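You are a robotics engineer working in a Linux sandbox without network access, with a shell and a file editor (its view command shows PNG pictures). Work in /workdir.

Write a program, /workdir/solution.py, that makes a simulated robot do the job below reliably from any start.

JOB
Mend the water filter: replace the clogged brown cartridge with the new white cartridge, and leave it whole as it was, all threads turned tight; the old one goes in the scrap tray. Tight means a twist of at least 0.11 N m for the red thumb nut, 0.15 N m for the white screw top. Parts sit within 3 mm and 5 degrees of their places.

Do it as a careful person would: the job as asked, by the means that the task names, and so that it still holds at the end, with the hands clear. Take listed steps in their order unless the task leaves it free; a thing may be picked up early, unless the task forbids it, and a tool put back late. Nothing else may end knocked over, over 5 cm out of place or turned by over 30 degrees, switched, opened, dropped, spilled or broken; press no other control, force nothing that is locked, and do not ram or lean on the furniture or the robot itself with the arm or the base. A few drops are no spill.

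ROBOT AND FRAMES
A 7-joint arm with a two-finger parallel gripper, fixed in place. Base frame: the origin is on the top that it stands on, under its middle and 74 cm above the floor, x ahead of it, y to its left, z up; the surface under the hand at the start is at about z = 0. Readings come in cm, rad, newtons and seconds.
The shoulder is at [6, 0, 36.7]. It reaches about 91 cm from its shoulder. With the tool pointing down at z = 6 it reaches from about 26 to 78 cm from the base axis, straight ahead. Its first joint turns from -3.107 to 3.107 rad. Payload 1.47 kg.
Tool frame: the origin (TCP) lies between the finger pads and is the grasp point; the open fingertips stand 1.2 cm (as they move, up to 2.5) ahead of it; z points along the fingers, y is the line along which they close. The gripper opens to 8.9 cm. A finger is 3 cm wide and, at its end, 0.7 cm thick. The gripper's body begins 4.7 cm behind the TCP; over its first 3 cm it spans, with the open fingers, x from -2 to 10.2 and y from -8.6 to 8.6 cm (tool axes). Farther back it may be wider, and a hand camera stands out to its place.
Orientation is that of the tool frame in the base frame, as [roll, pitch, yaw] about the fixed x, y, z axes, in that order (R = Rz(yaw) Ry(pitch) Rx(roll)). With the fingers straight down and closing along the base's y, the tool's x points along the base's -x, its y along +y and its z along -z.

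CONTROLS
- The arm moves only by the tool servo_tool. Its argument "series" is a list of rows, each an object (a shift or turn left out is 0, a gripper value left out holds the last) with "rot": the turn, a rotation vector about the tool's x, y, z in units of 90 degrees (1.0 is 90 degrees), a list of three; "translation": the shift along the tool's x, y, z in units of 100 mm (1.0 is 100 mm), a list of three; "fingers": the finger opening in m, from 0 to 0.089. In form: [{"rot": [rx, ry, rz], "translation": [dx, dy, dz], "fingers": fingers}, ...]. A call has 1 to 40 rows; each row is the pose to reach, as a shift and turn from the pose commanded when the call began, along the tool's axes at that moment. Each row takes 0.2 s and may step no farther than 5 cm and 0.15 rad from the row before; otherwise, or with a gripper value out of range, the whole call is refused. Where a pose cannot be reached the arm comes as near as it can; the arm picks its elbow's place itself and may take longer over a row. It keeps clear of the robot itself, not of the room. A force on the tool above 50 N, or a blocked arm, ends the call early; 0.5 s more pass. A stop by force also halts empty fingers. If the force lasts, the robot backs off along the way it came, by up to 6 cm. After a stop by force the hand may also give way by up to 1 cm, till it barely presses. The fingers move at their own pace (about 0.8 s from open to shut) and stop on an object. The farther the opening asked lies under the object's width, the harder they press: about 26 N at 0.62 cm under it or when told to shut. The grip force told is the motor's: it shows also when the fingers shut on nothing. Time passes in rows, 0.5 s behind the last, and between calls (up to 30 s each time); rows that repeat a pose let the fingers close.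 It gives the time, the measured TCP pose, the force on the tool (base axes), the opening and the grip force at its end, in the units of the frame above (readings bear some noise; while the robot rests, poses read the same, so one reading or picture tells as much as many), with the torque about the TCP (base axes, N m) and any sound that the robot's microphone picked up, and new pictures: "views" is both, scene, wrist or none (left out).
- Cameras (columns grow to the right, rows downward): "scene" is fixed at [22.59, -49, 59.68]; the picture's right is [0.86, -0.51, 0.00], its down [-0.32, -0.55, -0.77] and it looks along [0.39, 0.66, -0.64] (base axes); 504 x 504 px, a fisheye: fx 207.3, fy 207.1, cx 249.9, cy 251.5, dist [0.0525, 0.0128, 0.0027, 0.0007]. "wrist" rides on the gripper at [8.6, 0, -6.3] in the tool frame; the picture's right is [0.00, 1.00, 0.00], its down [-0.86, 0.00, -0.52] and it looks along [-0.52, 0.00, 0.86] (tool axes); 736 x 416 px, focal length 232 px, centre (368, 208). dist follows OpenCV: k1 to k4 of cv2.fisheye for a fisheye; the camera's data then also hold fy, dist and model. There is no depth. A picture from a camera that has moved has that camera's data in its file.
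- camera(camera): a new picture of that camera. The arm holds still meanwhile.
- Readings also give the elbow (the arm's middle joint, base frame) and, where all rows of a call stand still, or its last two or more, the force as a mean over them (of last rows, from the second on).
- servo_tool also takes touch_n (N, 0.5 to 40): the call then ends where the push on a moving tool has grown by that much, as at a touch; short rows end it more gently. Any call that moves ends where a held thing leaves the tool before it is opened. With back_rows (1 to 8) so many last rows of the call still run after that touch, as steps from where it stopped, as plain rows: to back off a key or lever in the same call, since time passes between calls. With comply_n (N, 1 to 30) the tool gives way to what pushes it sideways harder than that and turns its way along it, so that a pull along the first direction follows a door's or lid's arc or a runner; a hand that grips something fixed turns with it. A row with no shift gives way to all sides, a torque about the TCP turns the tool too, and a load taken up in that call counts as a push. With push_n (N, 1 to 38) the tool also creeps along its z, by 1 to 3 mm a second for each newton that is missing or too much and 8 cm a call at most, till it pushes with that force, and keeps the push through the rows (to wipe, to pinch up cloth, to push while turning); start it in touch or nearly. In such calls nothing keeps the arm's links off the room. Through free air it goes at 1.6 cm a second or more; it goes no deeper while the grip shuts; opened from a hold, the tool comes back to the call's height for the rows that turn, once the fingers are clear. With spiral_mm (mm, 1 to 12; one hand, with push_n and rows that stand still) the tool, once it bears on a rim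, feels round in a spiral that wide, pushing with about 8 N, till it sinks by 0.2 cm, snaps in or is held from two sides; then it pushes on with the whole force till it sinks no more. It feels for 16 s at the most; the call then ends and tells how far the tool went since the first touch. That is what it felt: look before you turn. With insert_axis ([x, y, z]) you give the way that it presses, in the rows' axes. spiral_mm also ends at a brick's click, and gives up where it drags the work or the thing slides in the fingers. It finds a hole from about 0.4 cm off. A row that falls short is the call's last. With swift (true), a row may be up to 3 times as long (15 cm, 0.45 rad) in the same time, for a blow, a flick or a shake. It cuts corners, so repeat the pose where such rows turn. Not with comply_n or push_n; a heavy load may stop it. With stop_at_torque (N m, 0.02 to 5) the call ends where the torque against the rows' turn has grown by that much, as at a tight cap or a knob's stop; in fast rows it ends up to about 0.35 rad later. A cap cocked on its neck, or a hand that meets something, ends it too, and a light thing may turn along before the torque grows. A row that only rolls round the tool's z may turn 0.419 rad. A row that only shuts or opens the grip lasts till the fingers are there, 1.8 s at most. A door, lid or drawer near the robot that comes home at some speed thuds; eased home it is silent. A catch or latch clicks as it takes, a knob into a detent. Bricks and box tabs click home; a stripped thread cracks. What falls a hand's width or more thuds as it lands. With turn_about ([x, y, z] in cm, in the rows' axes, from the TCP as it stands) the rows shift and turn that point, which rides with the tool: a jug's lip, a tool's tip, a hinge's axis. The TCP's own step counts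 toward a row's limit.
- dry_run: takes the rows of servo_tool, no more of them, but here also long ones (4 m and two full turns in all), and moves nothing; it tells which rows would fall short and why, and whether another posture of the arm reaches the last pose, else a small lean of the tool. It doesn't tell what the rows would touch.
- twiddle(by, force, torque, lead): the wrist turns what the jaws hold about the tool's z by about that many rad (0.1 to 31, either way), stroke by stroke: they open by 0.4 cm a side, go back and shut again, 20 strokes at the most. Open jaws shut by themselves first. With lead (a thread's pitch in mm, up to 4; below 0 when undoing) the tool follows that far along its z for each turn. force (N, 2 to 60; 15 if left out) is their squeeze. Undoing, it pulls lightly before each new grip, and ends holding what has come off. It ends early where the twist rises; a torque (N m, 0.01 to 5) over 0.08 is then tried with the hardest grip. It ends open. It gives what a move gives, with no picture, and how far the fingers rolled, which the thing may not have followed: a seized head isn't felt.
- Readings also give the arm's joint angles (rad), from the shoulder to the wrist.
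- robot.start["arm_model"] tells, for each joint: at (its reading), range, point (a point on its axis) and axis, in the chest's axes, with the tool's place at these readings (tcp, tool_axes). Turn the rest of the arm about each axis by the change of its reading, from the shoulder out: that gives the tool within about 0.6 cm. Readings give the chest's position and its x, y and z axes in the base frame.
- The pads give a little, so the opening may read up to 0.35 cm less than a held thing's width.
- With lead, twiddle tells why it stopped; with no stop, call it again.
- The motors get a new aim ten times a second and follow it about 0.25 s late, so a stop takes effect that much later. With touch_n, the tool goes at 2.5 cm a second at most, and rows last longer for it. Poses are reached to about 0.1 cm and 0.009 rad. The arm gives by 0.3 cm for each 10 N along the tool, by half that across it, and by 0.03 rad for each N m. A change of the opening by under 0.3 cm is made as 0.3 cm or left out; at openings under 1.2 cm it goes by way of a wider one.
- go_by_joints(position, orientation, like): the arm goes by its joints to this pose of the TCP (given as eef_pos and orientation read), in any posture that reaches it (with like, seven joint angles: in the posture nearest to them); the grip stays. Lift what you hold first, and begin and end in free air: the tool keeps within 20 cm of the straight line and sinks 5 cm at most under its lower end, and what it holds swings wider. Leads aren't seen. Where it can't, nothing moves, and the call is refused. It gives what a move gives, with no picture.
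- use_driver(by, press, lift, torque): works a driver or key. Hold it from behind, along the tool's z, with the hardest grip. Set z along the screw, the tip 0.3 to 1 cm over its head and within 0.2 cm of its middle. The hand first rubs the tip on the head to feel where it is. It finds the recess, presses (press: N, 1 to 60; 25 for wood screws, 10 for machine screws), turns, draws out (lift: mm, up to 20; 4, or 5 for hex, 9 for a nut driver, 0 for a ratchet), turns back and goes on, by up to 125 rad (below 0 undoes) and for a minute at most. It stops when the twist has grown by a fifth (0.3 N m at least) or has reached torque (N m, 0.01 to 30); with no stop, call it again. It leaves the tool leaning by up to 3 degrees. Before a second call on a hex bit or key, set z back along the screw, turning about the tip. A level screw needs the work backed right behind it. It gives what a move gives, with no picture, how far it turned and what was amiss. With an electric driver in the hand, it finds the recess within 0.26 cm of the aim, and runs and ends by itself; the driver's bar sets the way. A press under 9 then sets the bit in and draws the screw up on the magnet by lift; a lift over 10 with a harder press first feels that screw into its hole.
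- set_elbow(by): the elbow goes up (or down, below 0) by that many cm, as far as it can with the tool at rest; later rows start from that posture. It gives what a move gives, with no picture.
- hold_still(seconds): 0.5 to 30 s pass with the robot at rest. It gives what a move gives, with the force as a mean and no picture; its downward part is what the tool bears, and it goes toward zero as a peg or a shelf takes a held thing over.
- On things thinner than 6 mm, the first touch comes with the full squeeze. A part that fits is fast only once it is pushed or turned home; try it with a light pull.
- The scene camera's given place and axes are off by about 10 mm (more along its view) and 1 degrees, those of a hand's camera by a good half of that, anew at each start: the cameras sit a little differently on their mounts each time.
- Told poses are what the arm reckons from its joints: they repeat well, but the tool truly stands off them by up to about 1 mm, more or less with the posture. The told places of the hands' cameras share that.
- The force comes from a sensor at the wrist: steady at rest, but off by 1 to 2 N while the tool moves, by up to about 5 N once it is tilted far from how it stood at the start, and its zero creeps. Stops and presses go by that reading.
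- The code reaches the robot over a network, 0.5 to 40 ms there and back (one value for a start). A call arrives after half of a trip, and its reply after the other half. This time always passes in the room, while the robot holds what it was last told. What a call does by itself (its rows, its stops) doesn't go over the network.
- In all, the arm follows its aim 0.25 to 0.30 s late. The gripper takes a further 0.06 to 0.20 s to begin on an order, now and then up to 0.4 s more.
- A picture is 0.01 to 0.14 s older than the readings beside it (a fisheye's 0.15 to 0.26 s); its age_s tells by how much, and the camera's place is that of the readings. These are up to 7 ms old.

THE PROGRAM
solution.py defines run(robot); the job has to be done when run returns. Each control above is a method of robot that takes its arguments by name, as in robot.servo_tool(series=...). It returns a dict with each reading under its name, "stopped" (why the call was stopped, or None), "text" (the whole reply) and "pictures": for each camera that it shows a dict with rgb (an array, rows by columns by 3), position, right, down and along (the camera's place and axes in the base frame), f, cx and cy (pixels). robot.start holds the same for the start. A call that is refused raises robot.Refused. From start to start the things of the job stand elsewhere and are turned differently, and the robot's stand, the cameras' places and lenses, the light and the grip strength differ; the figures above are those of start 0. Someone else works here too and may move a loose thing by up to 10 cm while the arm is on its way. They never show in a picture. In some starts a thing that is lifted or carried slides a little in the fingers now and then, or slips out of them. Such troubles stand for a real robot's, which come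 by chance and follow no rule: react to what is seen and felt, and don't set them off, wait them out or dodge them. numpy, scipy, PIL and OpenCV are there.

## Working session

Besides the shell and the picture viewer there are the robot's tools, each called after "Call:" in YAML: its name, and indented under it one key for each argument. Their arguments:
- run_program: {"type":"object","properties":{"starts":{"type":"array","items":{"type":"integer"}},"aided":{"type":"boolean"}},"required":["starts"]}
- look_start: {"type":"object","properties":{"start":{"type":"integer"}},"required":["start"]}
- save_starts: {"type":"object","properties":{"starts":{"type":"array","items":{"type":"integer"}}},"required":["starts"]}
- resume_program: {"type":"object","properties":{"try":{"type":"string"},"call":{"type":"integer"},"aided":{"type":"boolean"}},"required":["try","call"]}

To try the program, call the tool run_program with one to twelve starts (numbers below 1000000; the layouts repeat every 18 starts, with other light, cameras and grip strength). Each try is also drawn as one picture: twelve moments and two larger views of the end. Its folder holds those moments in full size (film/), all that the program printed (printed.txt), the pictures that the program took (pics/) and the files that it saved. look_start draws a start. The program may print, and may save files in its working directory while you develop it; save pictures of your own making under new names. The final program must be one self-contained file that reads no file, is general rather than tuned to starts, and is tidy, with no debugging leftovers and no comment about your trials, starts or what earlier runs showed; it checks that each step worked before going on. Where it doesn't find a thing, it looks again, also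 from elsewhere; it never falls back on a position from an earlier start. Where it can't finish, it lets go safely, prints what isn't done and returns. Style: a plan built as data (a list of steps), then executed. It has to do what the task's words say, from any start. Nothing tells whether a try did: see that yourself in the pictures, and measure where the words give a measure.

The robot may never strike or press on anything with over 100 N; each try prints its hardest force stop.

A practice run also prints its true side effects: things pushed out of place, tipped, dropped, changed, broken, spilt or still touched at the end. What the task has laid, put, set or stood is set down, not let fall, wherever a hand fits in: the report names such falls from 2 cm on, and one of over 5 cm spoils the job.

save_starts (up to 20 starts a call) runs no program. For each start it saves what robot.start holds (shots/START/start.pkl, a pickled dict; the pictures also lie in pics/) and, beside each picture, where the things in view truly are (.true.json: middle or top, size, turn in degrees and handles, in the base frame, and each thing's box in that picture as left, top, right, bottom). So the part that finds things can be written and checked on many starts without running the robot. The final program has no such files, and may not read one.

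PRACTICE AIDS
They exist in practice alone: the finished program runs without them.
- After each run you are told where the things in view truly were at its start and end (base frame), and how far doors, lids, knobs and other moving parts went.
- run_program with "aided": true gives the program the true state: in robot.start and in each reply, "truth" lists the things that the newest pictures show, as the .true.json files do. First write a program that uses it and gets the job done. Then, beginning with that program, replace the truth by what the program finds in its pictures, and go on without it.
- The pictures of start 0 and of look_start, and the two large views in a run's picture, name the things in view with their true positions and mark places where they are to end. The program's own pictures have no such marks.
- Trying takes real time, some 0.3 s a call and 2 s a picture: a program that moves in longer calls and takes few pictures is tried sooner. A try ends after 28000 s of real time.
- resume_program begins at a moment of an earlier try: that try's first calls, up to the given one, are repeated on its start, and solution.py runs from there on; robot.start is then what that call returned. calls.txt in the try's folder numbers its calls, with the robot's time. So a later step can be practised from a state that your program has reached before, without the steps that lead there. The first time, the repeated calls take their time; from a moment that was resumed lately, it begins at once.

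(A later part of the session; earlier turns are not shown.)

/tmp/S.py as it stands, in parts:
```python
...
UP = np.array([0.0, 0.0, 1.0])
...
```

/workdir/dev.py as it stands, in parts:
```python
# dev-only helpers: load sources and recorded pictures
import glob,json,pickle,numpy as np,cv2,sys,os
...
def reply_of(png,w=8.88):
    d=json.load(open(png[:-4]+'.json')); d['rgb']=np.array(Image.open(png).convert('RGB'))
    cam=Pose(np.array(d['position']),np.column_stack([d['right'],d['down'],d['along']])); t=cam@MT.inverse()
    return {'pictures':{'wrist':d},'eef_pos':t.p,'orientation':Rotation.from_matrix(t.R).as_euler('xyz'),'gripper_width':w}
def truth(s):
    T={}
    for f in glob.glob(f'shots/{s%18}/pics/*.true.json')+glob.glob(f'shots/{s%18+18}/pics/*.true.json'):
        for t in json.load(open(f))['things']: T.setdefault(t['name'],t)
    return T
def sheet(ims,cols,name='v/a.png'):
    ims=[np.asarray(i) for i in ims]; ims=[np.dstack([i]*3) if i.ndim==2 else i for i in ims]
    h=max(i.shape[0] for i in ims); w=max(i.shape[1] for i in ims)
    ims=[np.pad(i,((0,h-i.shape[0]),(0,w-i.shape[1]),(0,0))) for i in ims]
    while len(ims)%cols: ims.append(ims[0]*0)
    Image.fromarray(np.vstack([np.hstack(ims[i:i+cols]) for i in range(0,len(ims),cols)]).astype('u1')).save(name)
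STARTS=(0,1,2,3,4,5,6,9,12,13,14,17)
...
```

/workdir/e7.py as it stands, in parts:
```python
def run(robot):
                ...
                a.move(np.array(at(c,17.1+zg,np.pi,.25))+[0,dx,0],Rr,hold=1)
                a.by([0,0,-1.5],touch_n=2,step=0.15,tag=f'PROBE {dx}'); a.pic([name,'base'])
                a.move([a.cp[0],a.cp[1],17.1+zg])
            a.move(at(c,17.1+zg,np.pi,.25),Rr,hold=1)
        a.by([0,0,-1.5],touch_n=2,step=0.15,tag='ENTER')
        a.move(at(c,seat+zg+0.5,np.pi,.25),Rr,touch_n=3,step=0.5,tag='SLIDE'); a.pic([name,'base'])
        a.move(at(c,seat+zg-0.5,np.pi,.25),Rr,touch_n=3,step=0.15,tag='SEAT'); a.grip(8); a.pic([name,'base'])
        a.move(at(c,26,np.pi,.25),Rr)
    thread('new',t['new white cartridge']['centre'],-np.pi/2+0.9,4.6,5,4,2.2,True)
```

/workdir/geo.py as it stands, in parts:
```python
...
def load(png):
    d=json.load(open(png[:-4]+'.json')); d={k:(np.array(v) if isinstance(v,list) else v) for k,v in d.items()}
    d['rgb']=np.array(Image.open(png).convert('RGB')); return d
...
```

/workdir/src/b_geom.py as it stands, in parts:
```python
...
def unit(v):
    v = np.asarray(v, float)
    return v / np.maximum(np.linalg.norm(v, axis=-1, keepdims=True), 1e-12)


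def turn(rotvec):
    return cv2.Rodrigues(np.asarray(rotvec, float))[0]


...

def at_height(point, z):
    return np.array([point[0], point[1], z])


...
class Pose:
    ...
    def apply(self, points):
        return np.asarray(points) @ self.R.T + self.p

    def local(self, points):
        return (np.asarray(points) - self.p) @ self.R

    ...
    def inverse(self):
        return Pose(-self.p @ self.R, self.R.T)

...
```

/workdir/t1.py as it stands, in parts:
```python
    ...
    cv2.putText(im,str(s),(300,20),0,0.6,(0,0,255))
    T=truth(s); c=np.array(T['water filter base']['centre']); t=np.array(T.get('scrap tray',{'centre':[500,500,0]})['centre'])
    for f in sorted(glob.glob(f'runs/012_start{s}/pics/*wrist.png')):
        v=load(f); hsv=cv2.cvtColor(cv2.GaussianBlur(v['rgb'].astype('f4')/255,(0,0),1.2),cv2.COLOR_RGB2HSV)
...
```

View /workdir/v/a.png

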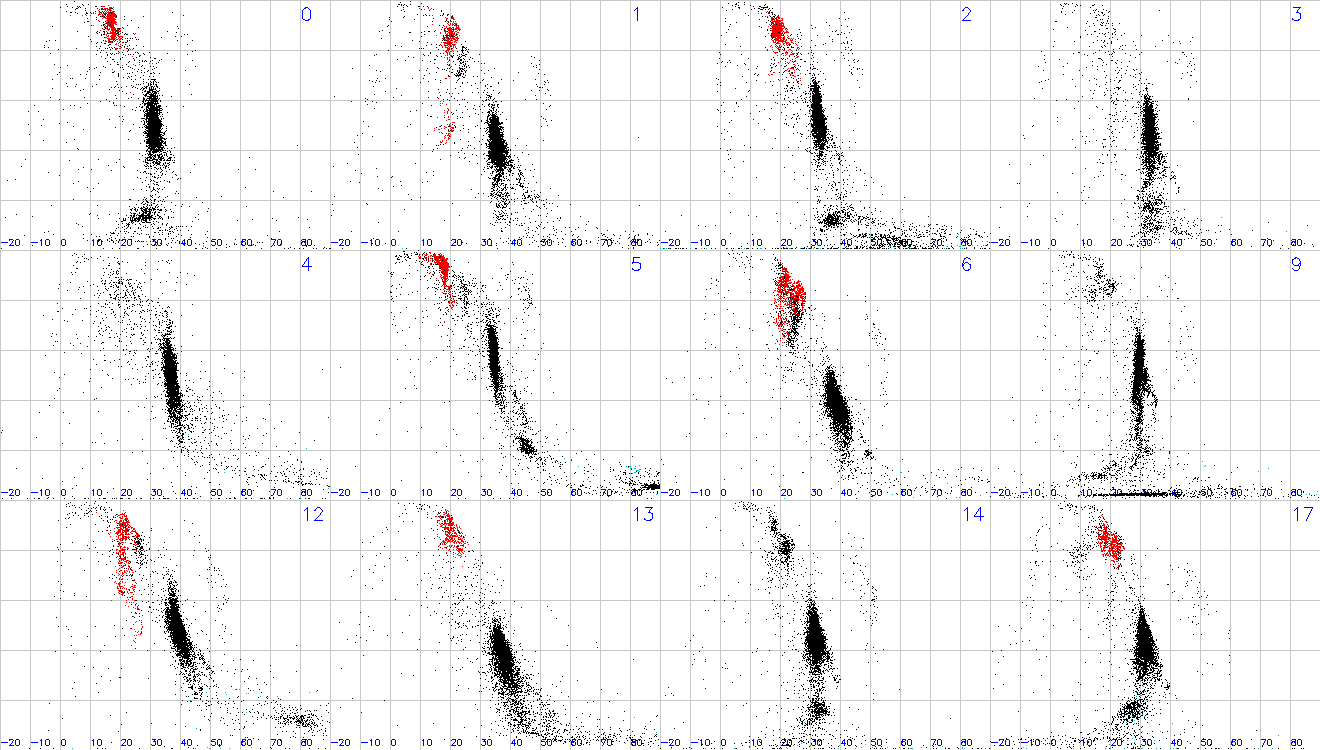

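```bash
cd /workdir && cat > src/d_things.py <<'E'


# ---------------------------------------------------------------- the filter's parts

@dataclass(frozen=True)
class Shape:
    """A stack of coaxial cylinders (radius, bottom, top), with the radius of the hole in its upper face."""
    cylinders: tuple
    hole: float = 0.0

    @property
    def radius(self):
        return max(radius for radius, _, _ in self.cylinders)

    @property
    def height(self):
        return max(top for _, _, top in self.cylinders)

    def hides(self, points, eye):
        """Which of these points the shape hides from the eye."""
        ray = eye - points
        rise = np.where(np.abs(ray[:, 2]) < 1e-6, 1e-6, ray[:, 2])
        nearest = -(points[:, :2] * ray[:, :2]).sum(1) / np.maximum((ray[:, :2] ** 2).sum(1), 1e-9)
        hidden = np.zeros(len(points), bool)
        for radius, bottom, top in self.cylinders:
            first, last = np.clip(np.sort([(bottom + 0.01 - points[:, 2]) / rise,
                                           (top - 0.01 - points[:, 2]) / rise], axis=0), 0, 1)
            closest = points[:, :2] + np.clip(nearest, first, last)[:, None] * ray[:, :2]
            hidden |= (last > first) & (np.linalg.norm(closest, axis=1) < radius - 0.002)
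        return hidden

    def outline(self, eye, spacing):
        """Points and tangents of the edges that the eye sees, in the shape's own frame."""
        points, tangents = [], []
        rims = [(radius, z) for radius, bottom, top in self.cylinders for z in (bottom, top)]
        if self.hole:
            rims += [(self.hole, 0.0), (self.hole, self.height)]
        for radius, z in rims:
            angles = np.linspace(0, 2 * np.pi, int(np.clip(2 * np.pi * radius / spacing, 8, 120)), endpoint=False)
            points.append(ring(radius, angles) + z * UP)
            tangents.append(ring(1.0, angles + np.pi / 2))
        for radius, bottom, top in self.cylinders:
            if np.hypot(eye[0], eye[1]) > radius:
                half = np.arccos(radius / np.hypot(eye[0], eye[1]))
                heights = np.arange(bottom + spacing / 2, top, spacing)
                for side in ring(radius, np.arctan2(eye[1], eye[0]) + np.array([-half, half])):
                    points.append(side + heights[:, None] * UP)
                    tangents.append(np.tile(UP, (len(heights), 1)))
        points, tangents = np.vstack(points), np.vstack(tangents)
        seen = ~self.hides(points, eye)
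        return points[seen], tangents[seen]


BASE = Shape(((7.2, 0.0, 2.2),))
WHOLE_FILTER = Shape(BASE.cylinders + ((3.6, 2.2, 14.0), (1.8, 15.5, 17.3)))
E
cat > src/e_view.py <<'E'


# ---------------------------------------------------------------- pictures

def tool_pose(reply):
    return Pose(np.array(reply["eef_pos"], float), Rotation.from_euler("xyz", reply["orientation"]).as_matrix())


def fingertip(opening):
    """How far the fingertips stand ahead of the tool point."""
    return np.sqrt(5.5 ** 2 - (opening / 2 - 0.9) ** 2) - 2.93


def box_corners(*spans):
    return np.array(np.meshgrid(*spans), float).reshape(3, -1).T


def look_up(image, pixels):
    """The image's values at these pixels, zero outside of it."""
    flat = np.clip(pixels.reshape(-1, 2), -9, 9999).astype(np.float32)
    padded = np.resize(flat, (len(flat) // 1024 + 1, 1024, 2))
    values = cv2.remap(image, padded, None, cv2.INTER_LINEAR).reshape((-1,) + image.shape[2:])
    return values[:len(flat)].reshape(pixels.shape[:-1] + image.shape[2:])


class Camera:
    """What is learnt about the hand camera: how it sits on its mount, and how the table looks to it."""

    def __init__(self):
        self.error = Pose(np.zeros(3), np.eye(3))
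        self.wood = (34.0, 0.47)

    def learn_colours(self, views):
        colours = np.vstack([view.hsv[:240:4, ::4].reshape(-1, 3) for view in views])
        hue, saturation, value = colours.T
        woody = (hue > 24) & (hue < 46) & (saturation > 0.3) & (saturation < 0.72) & (value > 0.2)
        if woody.any():
            self.wood = tuple(np.median(colours[woody, :2], axis=0))


class View:
    """A picture of the hand camera."""

    def __init__(self, reply, camera):
        picture = reply["pictures"]["wrist"]
        self.camera = camera
        self.tool, self.opening = tool_pose(reply), reply["gripper_width"]
        self.told = Pose(np.array(picture["position"], float),
                         np.column_stack([picture[axis] for axis in ("right", "down", "along")]))
        self.focal, self.middle = picture["f"], np.array([picture["cx"], picture["cy"]]) - 0.5
        self.rgb = cv2.GaussianBlur(np.asarray(picture["rgb"], np.float32) / 255, (0, 0), 0.7)
        self.hsv = cv2.cvtColor(cv2.GaussianBlur(self.rgb, (0, 0), 0.8), cv2.COLOR_RGB2HSV)

    @property
    def eye(self):
        return self.told @ self.camera.error

    def pixels(self, points):
        """Where points that are given in the camera's frame lie in the picture."""
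        depth = points[..., 2:]
        return np.where(depth > 0.5, self.middle + self.focal * points[..., :2] / np.maximum(depth, 0.5), -99)

    def project(self, points):
        return self.pixels(self.eye.local(points))

    def open_part(self, margin=0.15):
        """1 where the gripper doesn't cover the picture."""
        mask = np.zeros(self.rgb.shape[:2], np.float32)
        mask[2:-14, 2:-2] = 1
        inner, tip = self.opening / 2 - margin, fingertip(self.opening) + margin
        for side in (-1, 1):
            finger = box_corners([-1.5 - margin, 1.5 + margin], [side * inner, side * (inner + 1.1 + margin)], [-3, tip])
            linkage = np.vstack([
                box_corners([-1.7, 1.7], [side * (inner + 0.2), side * (inner + 2.6)], [tip - 4.2, -4]),
                box_corners([-1.7, 1.7], [side * 1.5, side * 8.6], [-6.5])])
            for solid in (finger, linkage):
                hull = cv2.convexHull(np.round(self.project(self.tool.apply(solid))).astype(np.int32))
                cv2.fillConvexPoly(mask, hull, 0)
        return mask

    def colour(self, name):
        """1 where the picture has this colour."""
        hue, saturation, value = np.moveaxis(self.hsv, -1, 0)
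        wood_hue, wood_saturation = self.camera.wood
        if name == "wood":
            mask = (np.abs(hue - wood_hue - 0.5) < 6) & (saturation > max(0.27, wood_saturation - 0.18)) \
                & (saturation < wood_saturation + 0.25) & (value > 0.08)
        elif name == "white":
            mask = (saturation < 0.24) & (value > 0.4)
        elif name == "orange":
            mask = (hue > 5) & (hue < wood_hue - 8) & (saturation > 0.6) & (value > 0.25)
        elif name == "blue":
            mask = (hue > 195) & (hue < 245) & (saturation > 0.4) & (value > 0.15)
        return mask.astype(np.float32)

    def edges(self, pose, shape, reach):
        """Matches the outline of a shape, posed in the camera's frame, to the picture's edges.

        Gives the outline's points, the edge pixels found for them, the normals there and the edges' strengths.
        """
        points, tangents = shape.outline(pose.inverse().p, 3 * np.linalg.norm(pose.p) / self.focal)
        pixels = self.pixels(pose.apply(points))
        normals = unit(self.pixels(pose.apply(points + 0.01 * tangents)) - pixels)[:, ::-1] * [1, -1]
        offsets = np.arange(-reach - 1, reach + 1.1, 0.5)
        lines = pixels[:, None] + offsets[:, None] * normals[:, None]
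        seen = look_up(self.open_part(), lines).min(1) > 0.5
        profiles = look_up(self.rgb, lines[seen])
        slopes = np.linalg.norm(profiles[:, 2:] - profiles[:, :-2], axis=-1)
        best = 1 + np.argmax(slopes[:, 1:-1] * np.exp(-0.7 * (offsets[2:-2] / reach) ** 2), axis=1)
        before, peak, after = (slopes[np.arange(len(best)), best + k] for k in (-1, 0, 1))
        fine = np.clip(0.25 * (after - before) / np.maximum(2 * peak - before - after, 1e-6), -0.5, 0.5)
        found = pixels[seen] + (offsets[best + 1] + fine)[:, None] * normals[seen]
        return points[seen], found, normals[seen], np.clip((peak - 0.01) / 0.07, 0, 1)


def fit_outline(views, shape, seen_as, guess, spread, reaches=(4, 2.5, 1.5)):
    """Fits values so that the shape, at seen_as(values, view) in each camera's frame, lies on the pictures' edges.

    Gives the values and the share of the outline that the pictures bear out.
    """
    values = np.array(guess, float)
    for reach in reaches:
        matches = [view.edges(seen_as(values, view), shape, reach) for view in views]
        strengths = np.concatenate([match[3] for match in matches])
        if len(strengths) < 12:
            return values, 0.0

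        def gaps(values):
            return np.concatenate([((view.pixels(seen_as(values, view).apply(points)) - found) * normals).sum(1)
                                   for view, (points, found, normals, _) in zip(views, matches)])

        values = least_squares(lambda values: np.r_[gaps(values) * strengths, 0.3 * (values - guess) / spread],
                               values, x_scale=spread, loss="cauchy", f_scale=0.2 * reach, xtol=1e-4, ftol=1e-4).x
    return values, float(np.mean(strengths * (np.abs(gaps(values)) < 1.0)))
E
python3 - <<'E'
import re
s=open('/workdir/src/b_geom.py').read()
s=s.replace('''def at_height(''','''def ring(radius, angles):
    return radius * np.column_stack([np.cos(angles), np.sin(angles), np.zeros(len(angles))])


def at_height(''')
open('/workdir/src/b_geom.py','w').write(s)
E
cat > t2.py <<'E'
from dev import *
import time
def overlay(v,pose,shape,crop=90,sc=3,mask=False):
    im=(np.clip(v.rgb,0,1)**0.8*255).astype('u1'); rel=v.eye.inverse()@pose
    pts,_=shape.outline(rel.inverse().p,3*np.linalg.norm(rel.p)/v.focal); px=v.pixels(rel.apply(pts)); c=(px.min(0)+px.max(0))/2
    M=np.array([[sc,0,crop*sc-c[0]*sc],[0,sc,crop*sc-c[1]*sc]],float)
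    if mask: im[...,1]=np.where(v.open_part()>0,im[...,1],im[...,1]//2+60)
    im=cv2.warpAffine(im,M,(2*crop*sc,2*crop*sc),flags=cv2.INTER_CUBIC)
    for p in px@M[:,:2].T+M[:,2]: cv2.circle(im,tuple(np.round(p).astype(int).tolist()),1,(255,0,0),-1)
    return im
if __name__=='__main__':
  ims=[]
  for s in STARTS:
    T=truth(s); c=at_height(T['water filter base']['centre'],0); cam=Camera()
    V=[View(reply_of(f),cam) for f in sorted(glob.glob(f'runs/012_start{s}/pics/*wrist.png'))]
    t0=time.time()
    def seen(x,v): return (v.told@Pose(x[2:5],turn(x[5:8]))).inverse()@Pose(np.array([x[0],x[1],0]),np.eye(3))
    x,sup=fit_outline(V[-7:],BASE,seen,np.r_[c[:2],np.zeros(6)],np.r_[1,1,.5,.5,.5,.01,.01,.01],(12,8,5,3,2,1.5))
    x2,sup2=fit_outline(V[-7:],WHOLE_FILTER,seen,x,np.r_[1,1,.5,.5,.5,.01,.01,.01],(5,3,2,1.5))
    print(s,x[:2]-c[:2],x[2:5],np.degrees(x[5:]),round(sup,2),'|',x2[:2]-c[:2],x2[2:5],np.degrees(x2[5:]),round(sup2,2),round(time.time()-t0,1))
    cam.error=Pose(x2[2:5],turn(x2[5:8]))
    if s in (0,2,6):
        for v in (V[-6],V[-3],V[-1]): ims.append(overlay(v,Pose(at_height(x2,0),np.eye(3)),WHOLE_FILTER,crop=130,sc=2,mask=True))
  sheet(ims,3)
E
python3 t2.py
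```

```text
0 [ 0.119 -0.06 ] [-0.069  1.039 -0.041] [-0.855 -0.015  1.444] 0.7 | [ 0.094 -0.04 ] [-0.008  0.519  0.32 ] [-1.289 -0.105  1.388] 0.78 0.2
1 [0.118 0.189] [-0.087  0.668 -0.366] [ 0.188  0.002 -0.614] 0.71 | [0.087 0.144] [0.072 0.013 0.093] [-0.36  -0.659  0.418] 0.75 0.2
2 [-0.019 -0.097] [ 0.071  0.435 -1.132] [ 0.027 -0.167  1.185] 0.7 | [-0.024 -0.083] [ 0.087 -0.257 -0.942] [-0.826 -0.039  0.689] 0.75 0.2
3 [-0.077 -0.126] [ 0.296  0.262 -0.534] [ 0.293  0.204 -0.119] 0.69 | [-0.056 -0.09 ] [ 0.46  -0.385 -0.19 ] [-0.369 -0.056 -0.262] 0.76 0.2
4 [-0.038  0.047] [-0.12   0.068 -0.18 ] [ 0.284 -0.636  0.797] 0.73 | [-0.025  0.055] [-0.242 -0.509  0.16 ] [-0.292 -0.247  0.159] 0.78 0.2
5 [-0.061 -0.109] [-0.081 -0.059  0.094] [0.562 0.075 1.08 ] 0.71 | [-0.057 -0.091] [ 0.049 -0.663  0.496] [ 0.009 -0.113  0.989] 0.75 0.2
6 [ 0.018 -0.004] [0.298 0.639 0.569] [ 0.117 -0.26   0.02 ] 0.7 | [ 0.002 -0.011] [0.206 0.162 0.935] [-0.275  0.031 -0.335] 0.77 0.2
9 [-0.055  0.079] [-0.086  0.566 -0.099] [ 0.371 -0.251  0.2  ] 0.69 | [-0.056  0.057] [-0.189  0.02   0.314] [-0.078  0.087 -0.336] 0.78 0.2
12 [0.008 0.086] [-0.293  0.904 -0.349] [ 0.106 -0.155 -0.059] 0.71 | [-0.007  0.074] [-0.172  0.361  0.082] [-0.298 -0.559  0.513] 0.76 0.2
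13 [0.109 0.04 ] [ 0.751  0.069 -0.182] [ 0.041 -0.303 -0.457] 0.7 | [0.077 0.024] [ 0.632 -0.424  0.156] [-0.406 -0.209 -0.093] 0.76 0.2
14 [-0.02   0.045] [-0.029  0.782 -0.286] [-0.033 -0.549  0.537] 0.68 | [-0.026  0.033] [-0.127  0.507  0.107] [-0.068 -0.191 -0.051] 0.77 0.2
17 [0.035 0.1  ] [-0.87   0.714 -0.487] [-0.057 -0.152  0.12 ] 0.71 | [-0.001  0.077] [-0.926  0.11  -0.102] [-0.606 -0.054  0.189] 0.73 0.2
```

View /workdir/v/a.png

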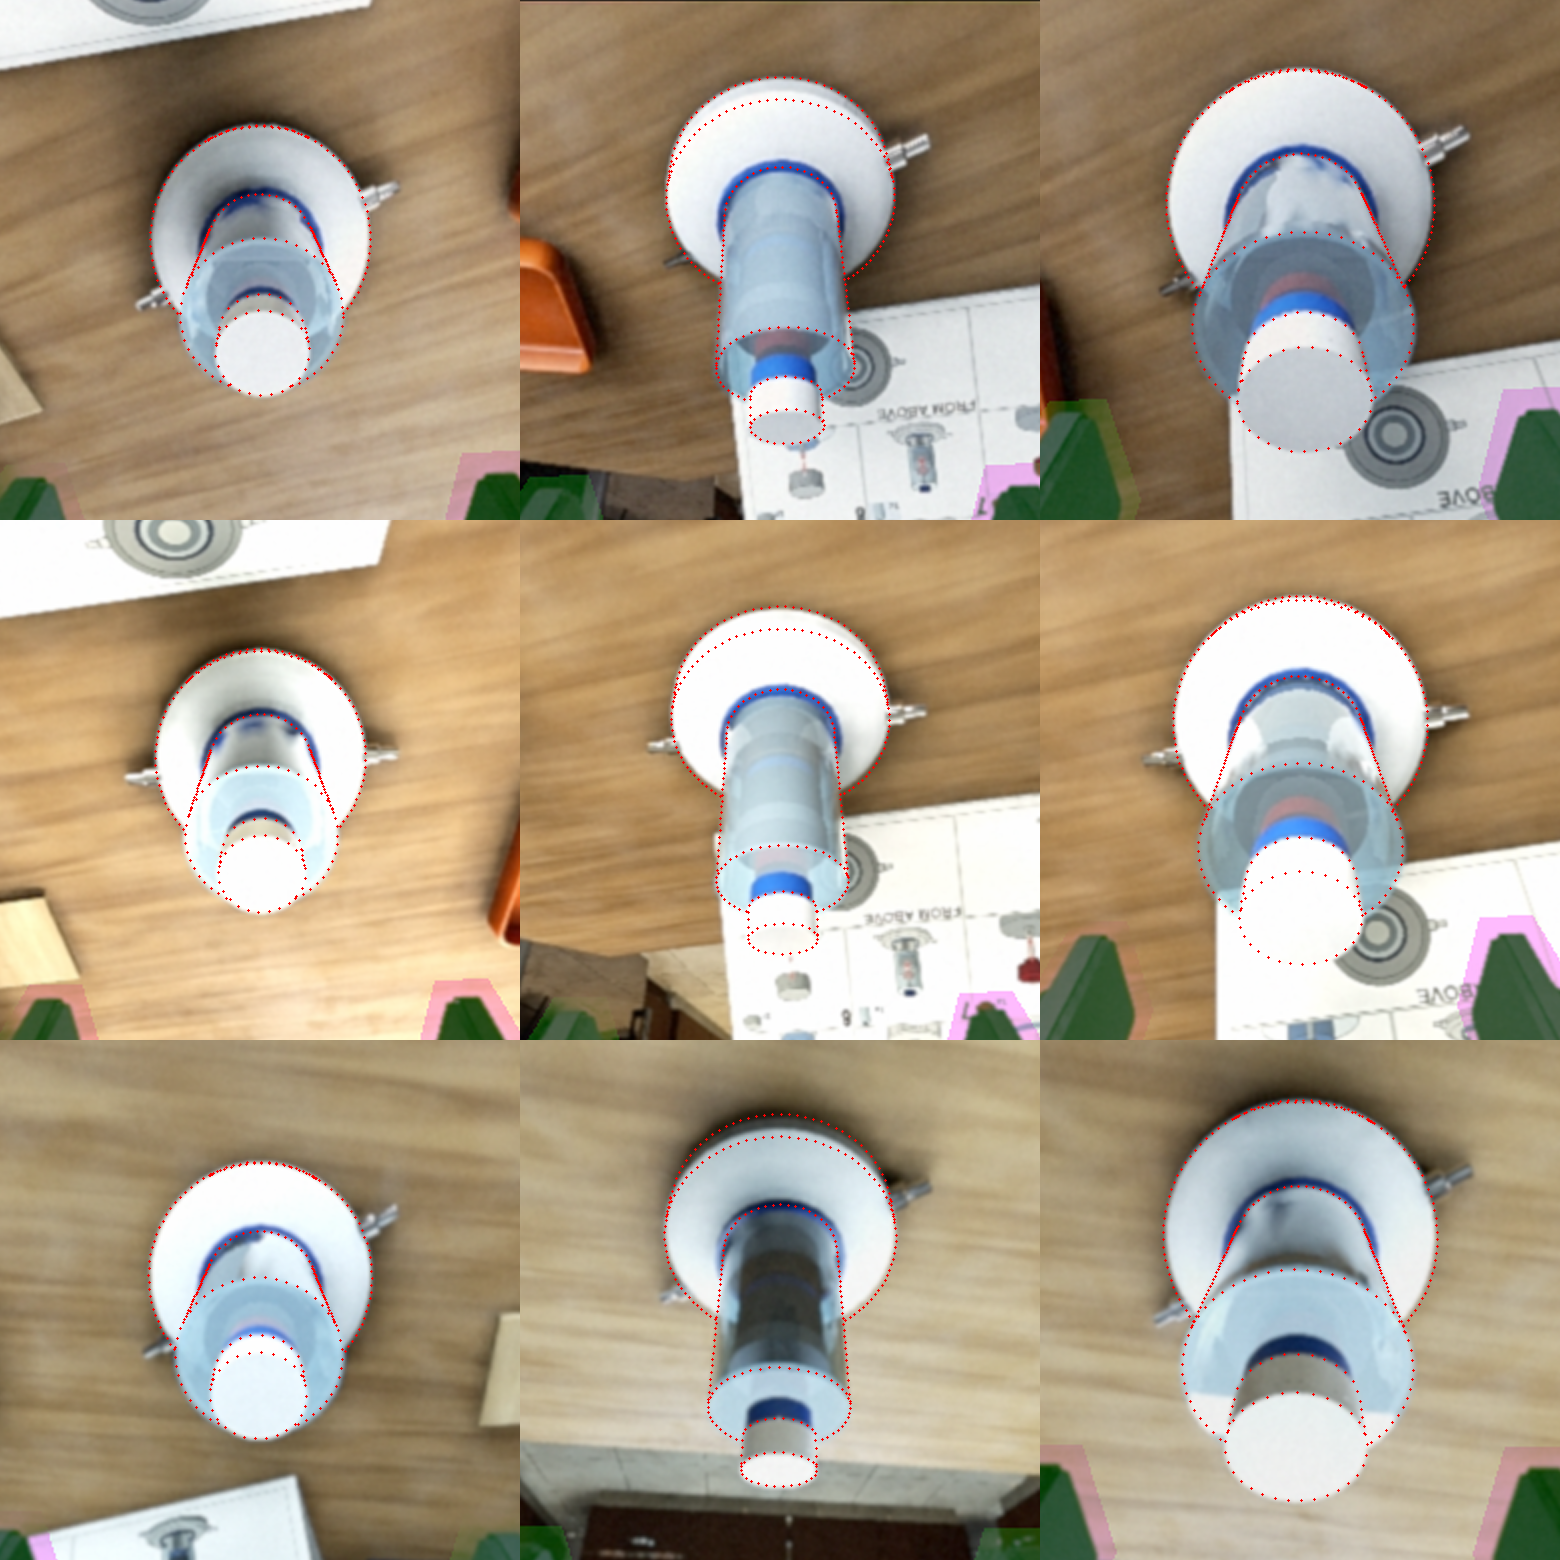

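```bash
cd /workdir && cat > t3.py <<'E'
from dev import *
import time,itertools
def feats(v):
    g=cv2.cvtColor(v.rgb,cv2.COLOR_RGB2GRAY); g=np.sqrt(np.clip(g,0,1))
    k,d=cv2.SIFT_create(1500,contrastThreshold=0.012,enable_precise_upscale=True).detectAndCompute((g*255).astype('u1'),(v.open_part(0.8)).astype('u1'))
    p=np.array([q.pt for q in k]); return np.c_[(p-v.middle)/v.focal,np.ones(len(p))],d
def calib(V):
    F=[feats(v) for v in V]; bf=cv2.BFMatcher(); A=[];B=[];I=[];J=[]
    for i,j in itertools.combinations(range(len(V)),2):
        m=[a for a,b in bf.knnMatch(F[i][1],F[j][1],2) if a.distance<0.75*b.distance]
        if np.linalg.norm(V[i].told.p-V[j].told.p)<3: continue
        for a in m: A.append(F[i][0][a.queryIdx]);B.append(F[j][0][a.trainIdx]);I.append(i);J.append(j)
    A,B,I,J=map(np.array,(A,B,I,J))
    def res(x):
        E=[v.told@Pose(x[:3],turn(x[3:6])) for v in V]; P=np.array([e.p for e in E]); R=np.array([e.R for e in E])
        k=np.array([1+x[6],1+x[6],1]); o=np.array([x[7],x[8],0])/232 if len(x)>7 else 0
        a=np.einsum('nij,nj->ni',R[I],A*k+o); b=np.einsum('nij,nj->ni',R[J],B*k+o); t=unit(P[I]-P[J])
        na=np.cross(t,b); nb=np.cross(t,a); e=(a*na).sum(1)
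        la=np.einsum('nji,nj->ni',R[I],na)[:,:2]; lb=np.einsum('nji,nj->ni',R[J],nb)[:,:2]
        return 232*e/np.sqrt((la**2).sum(1)+(lb**2).sum(1))
    x=np.zeros(6)
    for fs in (4,1.5,0.6): x=least_squares(lambda x:res(np.r_[x,0]),x,loss='cauchy',f_scale=fs,x_scale=[.5]*3+[.01]*3).x
    r=res(np.r_[x,0]); y=least_squares(res,np.r_[x,0,0,0],loss='cauchy',f_scale=.6,x_scale=[.5]*3+[.01]*4+[1,1]).x
    return x,(np.abs(r)<1.5).sum(),np.median(np.abs(r[np.abs(r)<3])),y
if __name__=='__main__':
  out={}
  for s in STARTS:
    cam=Camera(); V=[View(reply_of(f),cam) for f in sorted(glob.glob(f'runs/012_start{s}/pics/*wrist.png'))]
    t0=time.time(); x,n,m,y=calib(V); x2=calib(V[-7:])[0]; out[s]=x
    print(s,x[:3],np.degrees(x[3:]),n,round(m,2),y[6:],'| near',x2[:3],np.degrees(x2[3:]),round(time.time()-t0,1))
  pickle.dump(out,open('cal.pkl','wb'))
E
python3 t3.py
```

```text
0 [-0.157  0.684  0.286] [-1.011  0.457  0.49 ] 1954 0.33 [-0.001  0.143 -0.016] | near [-0.181  0.646  0.365] [-1.015  0.411  0.75 ] 2.9
1 [0.001 0.063 0.1  ] [-0.257 -0.278 -0.141] 2027 0.33 [ 0.001 -0.293 -0.888] | near [-0.031  0.07   0.219] [-0.233 -0.177 -0.257] 2.9
2 [ 0.084 -0.056 -0.929] [-0.405  0.089  0.266] 2667 0.34 [0.001 0.485 0.421] | near [ 0.003 -0.125 -0.802] [-0.456  0.147  0.476] 2.8
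3 [ 0.461 -0.323 -0.043] [-0.098 -0.122 -0.104] 3010 0.3 [0.002 0.287 1.096] | near [ 0.364 -0.286 -0.032] [-0.056  0.14  -0.373] 2.6
4 [-0.207 -0.258  0.158] [ 0.139 -0.416  0.606] 2679 0.31 [-0.003 -0.005 -0.963] | near [-0.136 -0.289  0.114] [ 0.112 -0.589  0.79 ] 2.7
5 [-0.02  -0.531  0.554] [0.303 0.073 0.646] 3185 0.28 [-0.001  0.156 -0.024] | near [-0.023 -0.56   0.667] [0.317 0.111 0.555] 2.9
6 [0.175 0.303 1.047] [ 0.036  0.094 -0.45 ] 2433 0.34 [-0.004 -0.07  -0.457] | near [0.152 0.24  1.194] [-0.005  0.116 -0.368] 2.8
9 [-0.171  0.188  0.281] [ 0.244 -0.014 -0.129] 2384 0.34 [-0.006 -0.071  0.348] | near [-0.095  0.103  0.375] [ 0.189 -0.211  0.124] 2.4
12 [-0.265  0.418  0.163] [-0.109 -0.236  0.056] 2188 0.3 [-0.005  0.131  0.096] | near [-0.273  0.366  0.314] [-0.129 -0.179 -0.065] 2.5
13 [ 0.49  -0.185  0.105] [ 0.024  0.168 -0.508] 1260 0.52 [-0.    -0.324 -0.375] | near [ 0.438 -0.213  0.281] [-0.025  0.259 -0.595] 2.5
14 [-0.065  0.682  0.019] [ 0.239 -0.366  0.26 ] 2220 0.36 [-0.003 -0.166 -0.081] | near [ 0.031  0.604 -0.015] [ 0.139 -0.58   0.445] 2.8
17 [-0.918  0.212 -0.007] [-0.374 -0.118  0.258] 2171 0.26 [-0.005 -0.303 -0.23 ] | near [-0.925  0.18  -0.032] [-0.401 -0.124  0.287] 2.4
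```

```bash
cd /workdir && cat > t4.py <<'E'
from dev import *
cal=pickle.load(open('cal.pkl','rb'))
rs=np.arange(0.2,8.2,0.04); zs=np.arange(-0.5,18,0.04)
def sweep(V,pose,rs,zs):
    acc=np.zeros((len(zs),len(rs)))
    an=np.linspace(0,2*np.pi,36,endpoint=False); u=ring(1,an)
    for v in V:
        gx=cv2.Sobel(v.rgb,cv2.CV_32F,1,0,scale=1/8); gy=cv2.Sobel(v.rgb,cv2.CV_32F,0,1,scale=1/8); m=v.open_part()
        J=np.dstack([(gx*gx-gy*gy).sum(-1),2*(gx*gy).sum(-1)]); n=np.sqrt(np.linalg.norm(J,axis=-1,keepdims=True)); J=J/(n*(n+0.05)+1e-9)*m[...,None]
        P=rs[None,:,None,None]*u[None,None]+zs[:,None,None,None]*UP
        px=v.project(pose.apply(P)); t=np.roll(px,1,2)-np.roll(px,-1,2); t=unit(t)
        j=look_up(J.astype('f4'),px); acc+=np.maximum(-(j[...,0]*(t[...,0]**2-t[...,1]**2)+j[...,1]*2*t[...,0]*t[...,1]),0).mean(-1)
    return acc
def show(acc,rs,zs,sc=2):
    im=cv2.applyColorMap(((acc/acc.max())**1.5*255).astype('u1')[::-1],cv2.COLORMAP_INFERNO)[...,::-1]; im=cv2.resize(im,None,fx=sc,fy=sc)
    for z in range(int(zs[0]),int(zs[-1])+1): y=int((zs[-1]-z)/(zs[1]-zs[0])*sc); cv2.line(im,(0,y),(8,y),(0,255,0)); cv2.putText(im,str(z),(10,y+4),0,.4,(0,255,0))
    for r in range(1,int(rs[-1])+1): x=int((r-rs[0])/(rs[1]-rs[0])*sc); cv2.line(im,(x,0),(x,8),(0,255,0))
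    pk=(acc==ndimage.maximum_filter(acc,9))&(acc>0.4*acc.max())
    print(sorted([(round(rs[j],2).item(),round(zs[i],2).item(),round(acc[i,j]/acc.max(),2).item()) for i,j in zip(*np.nonzero(pk))],key=lambda t:t[1]))
    return im
if __name__=='__main__':
  acc=0
  for s in (0,1,3,5,9,14):
    T=truth(s); c=at_height(T['water filter base']['centre'],0); cam=Camera(); cam.error=Pose(cal[s][:3],turn(cal[s][3:]))
    V=[View(reply_of(f),cam) for f in sorted(glob.glob(f'runs/012_start{s}/pics/*wrist.png'))]
    x,sup=fit_outline(V[-7:],WHOLE_FILTER,lambda x,v:v.eye.inverse()@Pose(x,np.eye(3)),c,np.ones(3))
    print(s,x-c,sup)
    acc=acc+sweep(V[-10:],Pose(at_height(x,0),np.eye(3)),rs,zs)
  sheet([show(acc,rs,zs)],1)
E
python3 t4.py
```

```text
0 [ 0.092 -0.032  0.17 ] 0.7566258907318115
1 [0.078 0.172 0.046] 0.7420496940612793
3 [-0.062 -0.089 -0.003] 0.74991375207901
5 [-0.052 -0.092  0.083] 0.7365283966064453
9 [-0.048  0.047  0.113] 0.7626500725746155
14 [-0.036  0.028  0.162] 0.7367424368858337
[(3.56, 1.38, 0.54), (7.24, 1.42, 0.96), (4.12, 2.5, 0.68), (3.6, 2.62, 0.5), (2.68, 11.42, 0.49), (3.6, 14.18, 0.81), (1.76, 14.3, 0.52), (1.88, 15.7, 0.64), (1.8, 17.42, 1.0)]
```

View /workdir/v/a.png

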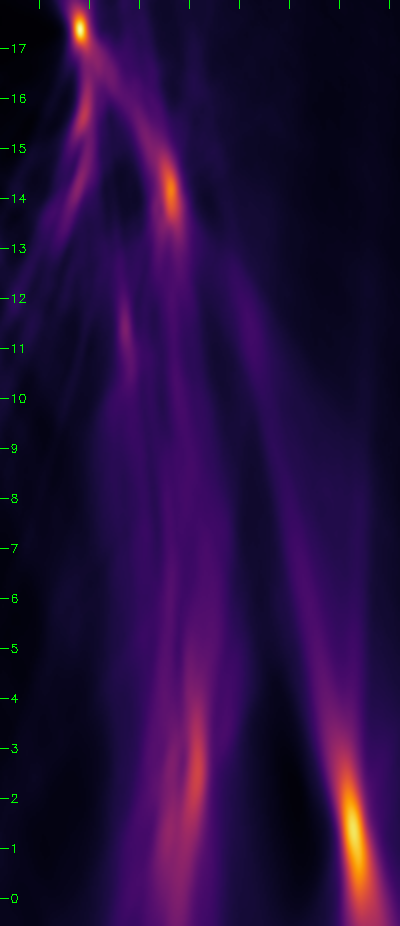

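```bash
cd /workdir && cat > t5.py <<'E'
from dev import *
cal=pickle.load(open('cal.pkl','rb'))
D={}
for s in STARTS:
    cam=Camera(); D[s]=[View(reply_of(f),cam) for f in sorted(glob.glob(f'runs/012_start{s}/pics/*wrist.png'))]
for hb,hc in ((1.2,14.1),(1.4,14.1),(1.6,14.1),(1.4,14.0)):
  W=Shape(((7.2,0,hb),(4.1,hb,2.5),(3.6,2.5,hc),(1.7,hc,15.5),(1.8,15.5,17.3))); E=[];S_=[]
  for s in STARTS:
    T=truth(s); c=at_height(T['water filter base']['centre'],0); V=D[s]
    def seen(x,v): return (v.told@Pose(x[2:5],turn(x[5:8]))).inverse()@Pose(np.array([x[0],x[1],0]),np.eye(3))
    x,sup=fit_outline(V[-7:],W,seen,np.r_[c[:2],cal[s]],np.r_[1,1,.5,.5,.5,.01,.01,.01],(4,3,2,1.5))
    E.append(np.r_[x[2:5]-cal[s][:3],np.degrees(x[5:]-cal[s][3:])]); S_.append(sup)
  print(hb,hc,np.mean(E,0),np.std(E,0),np.mean(S_))
E
python3 t5.py
```

```text
1.2 14.1 [-0.003 -0.065  0.163  0.039  0.018 -0.024] [0.044 0.059 0.084 0.077 0.116 0.156] 0.8215291251738867
1.4 14.1 [ 0.012 -0.077  0.146 -0.006 -0.035  0.036] [0.048 0.06  0.085 0.069 0.132 0.197] 0.8341997315486273
1.6 14.1 [ 0.015 -0.105  0.08  -0.12  -0.046  0.053] [0.047 0.062 0.081 0.071 0.134 0.216] 0.8403118600447973
1.4 14.0 [ 0.013 -0.096  0.16  -0.023 -0.043  0.053] [0.051 0.06  0.089 0.06  0.145 0.223] 0.8281102627515793
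```

```bash
cd /workdir && python3 - <<'E'
s=open('/workdir/src/d_things.py').read()
s=s[:s.index('BASE = ')]+'''BASE = Shape(((7.2, 0.0, 1.5), (4.1, 1.5, 2.5)))
WHOLE_FILTER = Shape(BASE.cylinders + ((3.6, 2.5, 14.1), (1.7, 14.1, 15.5), (1.8, 15.5, 17.3)))
'''
open('/workdir/src/d_things.py','w').write(s)
E
cat > src/f_table.py <<'E'


# ---------------------------------------------------------------- the table

class Table:
    """A map of the table in 1 cm cells, from the places where the pictures show bare wood."""

    CORNER = np.array([-50.0, -95.0, 0.0])
    SIZE = (145, 191, 45)
    TALLEST = 28

    def __init__(self, views):
        self.views = views
        self.open_parts = [view.open_part(0.6) for view in views]
        self.cells = np.moveaxis(np.indices(self.SIZE[:2] + (1,))[..., 0], 0, -1) + self.CORNER
        self.bare = self.count("wood", [0])[..., 0] > 1.5

    def count(self, colour, heights):
        """In how many pictures each cell, at each of these heights, is in line with this colour (None: any)."""
        points = self.cells[:, :, None] + np.multiply.outer(heights, UP)
        return sum(look_up(open_part if colour is None else open_part * view.colour(colour), view.project(points))
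                   for view, open_part in zip(self.views, self.open_parts))

    def distances(self, place):
        return np.linalg.norm(self.cells[..., :2] - place[:2], axis=-1)

    @staticmethod
    def round_mean(layer, inner, outer):
        distance = np.hypot(*np.mgrid[-12:13, -12:13])
        kernel = ((distance >= inner) & (distance <= outer)).astype(np.float32)
        return cv2.filter2D(layer.astype(np.float32), -1, kernel / kernel.sum(), borderType=cv2.BORDER_CONSTANT)

    def spot(self, colour, height, face, around, apart_from=()):
        """Where a face (inner and outer radius) of this colour has bare table around it, or None."""
        share = self.count(colour, [height])[..., 0] / np.maximum(self.count(None, [height])[..., 0], 2)
        score = self.round_mean(share, *face) * self.round_mean(self.bare, *around) ** 2
        for place, radius in apart_from:
            score[self.distances(place) < radius] = 0
        self.score = score
        near = ndimage.binary_dilation(score == score.max(), iterations=2) & (score > 0.8 * score.max())
        return np.average(self.cells[near], axis=0, weights=score[near]) if score.max() > 0.22 else None

    def carve(self, known):
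        """Works out how far each place is from anything but the table and the known things (place, radius)."""
        solid = np.zeros(self.SIZE, bool)
        solid[..., :self.TALLEST] = np.repeat(self.count("wood", np.arange(0, self.TALLEST, 2)) < 0.7, 2, axis=-1)
        for place, radius in known:
            solid[self.distances(place) < radius] = False
        self.solid = solid
        self.room = ndimage.distance_transform_edt(~solid).astype(np.float32)

    def room_at(self, points):
        return ndimage.map_coordinates(self.room, (points - self.CORNER).T, order=1, mode="nearest")
E
cat > t6.py <<'E'
from dev import *
import time
cal=pickle.load(open('cal.pkl','rb')); ims=[]
for s in STARTS:
    T=truth(s); cam=Camera()
    V=[View(reply_of(f),cam) for f in sorted(glob.glob(f'runs/012_start{s}/pics/*wrist.png'))]
    cam.learn_colours(V[:-7]); t0=time.time(); t=Table(V[:-7]); out=[]
    def rep(p,name):
        sc=t.score.copy(); m=sc.max(); sc[t.distances(p)<8]=0
        tr=T.get(name,{'centre':[0,0,0]})['centre']; out.append(f'{(p-tr)[:2].round(1)} {m:.2f}/{sc.max():.2f}')
    f=t.spot('white',1.5,(4.5,6.5),(8.5,10.5)); rep(f,'water filter base')
    y=t.spot('orange',1.5,(0,6),(9.5,11.5)); rep(y,'scrap tray')
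    cam.error=Pose(cal[s][:3],turn(cal[s][3:])); t=Table(V)
    c=t.spot('white',4.4,(0,1.5),(4,6),[(f,9)]); rep(c,'new white cartridge')
    t.carve([(f,10),(y,10),(c,5)])
    print(s,np.round(cam.wood,2),*out,round(time.time()-t0,1),sep=' | ')
    h=(t.solid*np.arange(1,46)).max(-1); im=cv2.applyColorMap((h*9).astype('u1'),cv2.COLORMAP_JET)[...,::-1].copy(); im[t.bare&(h==0)]=(200,170,120); im[t.bare&(h>0)]//=2
    for p in (f,y,c,np.zeros(3)): cv2.circle(im,(int(p[1]+95),int(p[0]+50)),3,(255,255,255))
    ims.append(cv2.resize(im[::-1,::-1],None,fx=2.2,fy=2.2,interpolation=0))
sheet(ims,4)
E
python3 t6.py
```

```text
0 | [31.39  0.49] | [ 0.5 -0.8] 0.61/0.29 | [ 1.7 -1.9] 0.89/0.21 | [-0.2  0.5] 0.98/0.67 | 0.6
1 | [35.73  0.41] | [0.3 0.2] 0.80/0.45 | [0.6 0. ] 0.62/0.16 | [26.4 27.7] 0.53/0.44 | 0.5
2 | [32.73  0.53] | [-0.3 -0.3] 0.91/0.23 | [ 0.6 -0.1] 0.92/0.23 | [0.  0.5] 0.98/0.59 | 0.5
3 | [33.19  0.48] | [-0.2 -0.1] 0.86/0.36 | [ 24.  -64.2] 0.97/0.22 | [-32.2 -26.6] 0.65/0.63 | 0.5
4 | [36.75  0.5 ] | [-0.4  0.1] 0.65/0.31 | [ 24.  -63.8] 0.92/0.22 | [-0.1 -0.9] 0.70/0.65 | 0.5
5 | [34.68  0.56] | [-0.1  0.3] 0.78/0.39 | [ 1.7 -0.1] 0.89/0.19 | [-0.3  0.4] 0.86/0.60 | 0.5
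6 | [38.17  0.39] | [-0.  -0.3] 0.71/0.40 | [-0.6  1.5] 0.95/0.27 | [ 0.6 -0.9] 0.55/0.51 | 0.6
9 | [29.72  0.51] | [0.3 0.1] 0.78/0.19 | [24.8 64.2] 0.84/0.16 | [ 0.3 -0.2] 0.91/0.33 | 0.5
12 | [39.43  0.48] | [0.8 0.5] 0.90/0.23 | [0.5 0.7] 0.80/0.21 | [ 0.5 -1.5] 0.54/0.47 | 0.5
13 | [37.43  0.38] | [ 26.8 -11.3] 0.66/0.59 | [-1.  -0.4] 0.78/0.17 | [28.3 24. ] 0.71/0.68 | 0.6
14 | [31.7   0.45] | [0.5 0.1] 0.82/0.22 | [25.  58.2] 0.88/0.22 | [0.2 0.1] 0.98/0.49 | 0.6
17 | [31.16  0.43] | [0.  0.1] 0.79/0.40 | [-1.2 -0.1] 0.89/0.25 | [ 0.8 -0.9] 0.94/0.53 | 0.5
```

View /workdir/v/a.png

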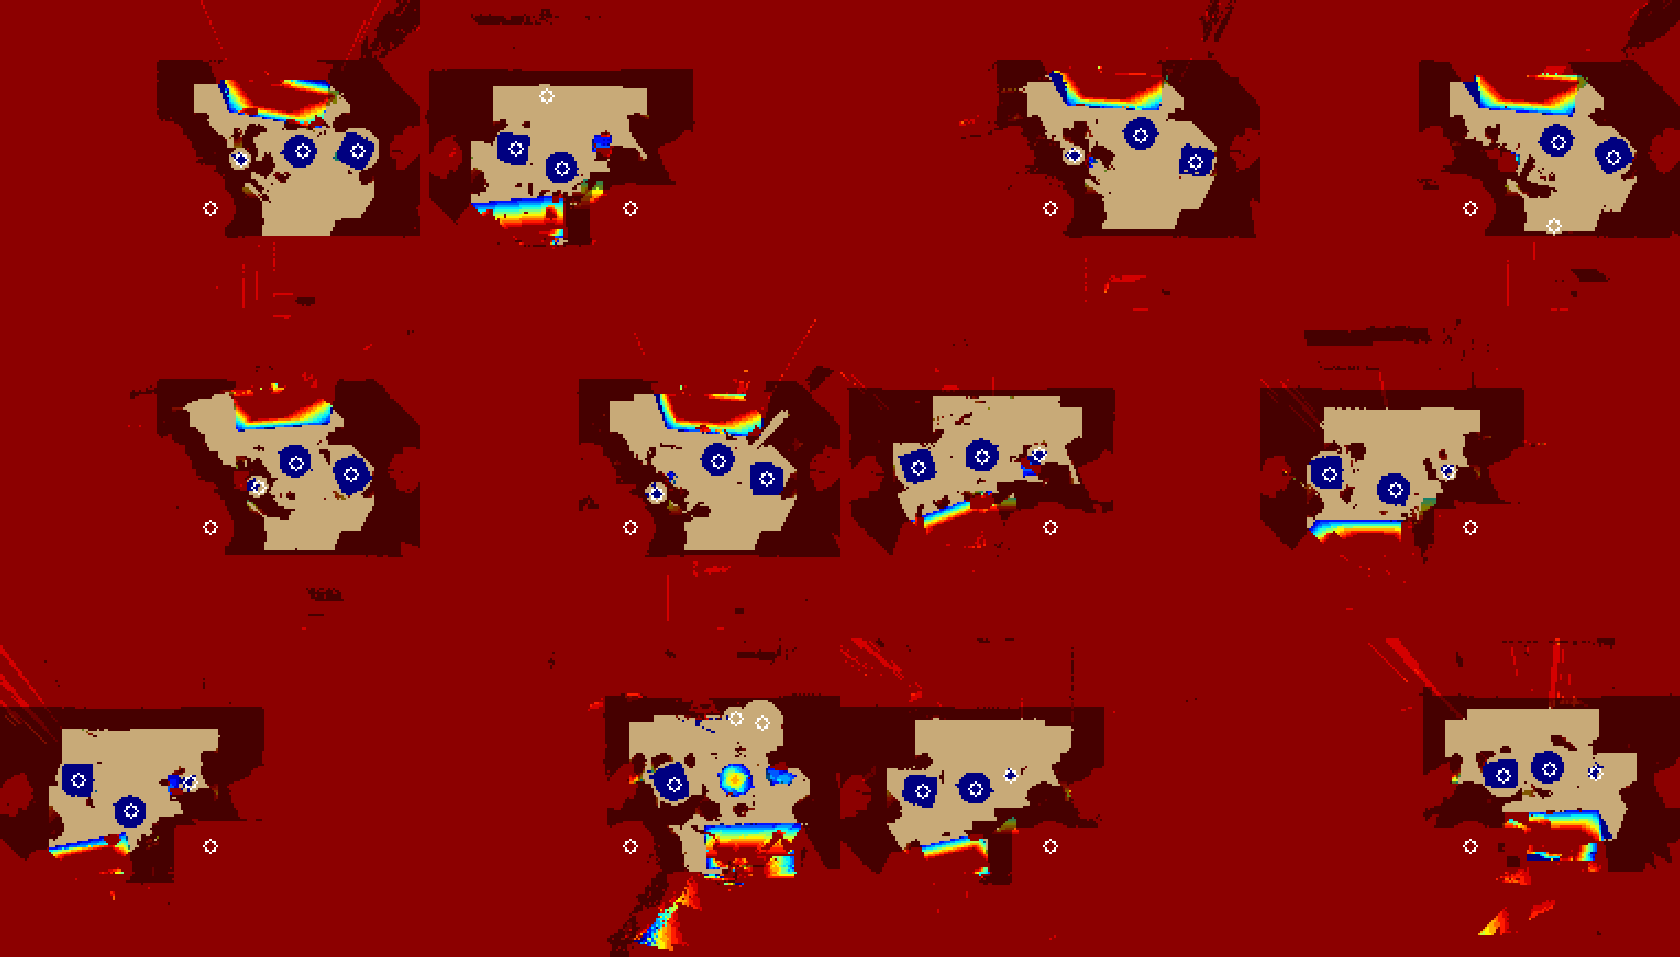

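```bash
cd /workdir && ls runs/007_start0/film runs/010_start0/film; python3 - <<'E'
from dev import *
f=sorted(glob.glob('runs/007_start0/film/*'))+sorted(glob.glob('runs/010_start0/film/*'))
print([Image.open(x).size for x in f[:14]])
sheet([Image.open(x).convert('RGB') for x in (f[3],f[7],f[10],f[-8])],2)
E
```

```text
runs/007_start0/film:
00_418s.png
01_418s.png
02_441s.png
03_441s.png
04_468s.png
05_468s.png
06_493s.png
07_493s.png
08_521s.png
09_521s.png
10_546s.png
11_546s.png

runs/010_start0/film:
00_688s.png
01_727s.png
02_767s.png
03_767s.png
04_809s.png
05_852s.png
06_897s.png
07_961s.png
08_1018s.png
09_1018s.png
10_1075s.png
11_1116s.png
[(640, 400), (640, 400), (640, 400), (640, 400), (640, 400), (640, 400), (640, 400), (640, 400), (640, 400), (640, 400), (640, 400), (640, 400), (640, 400), (640, 400)]
```

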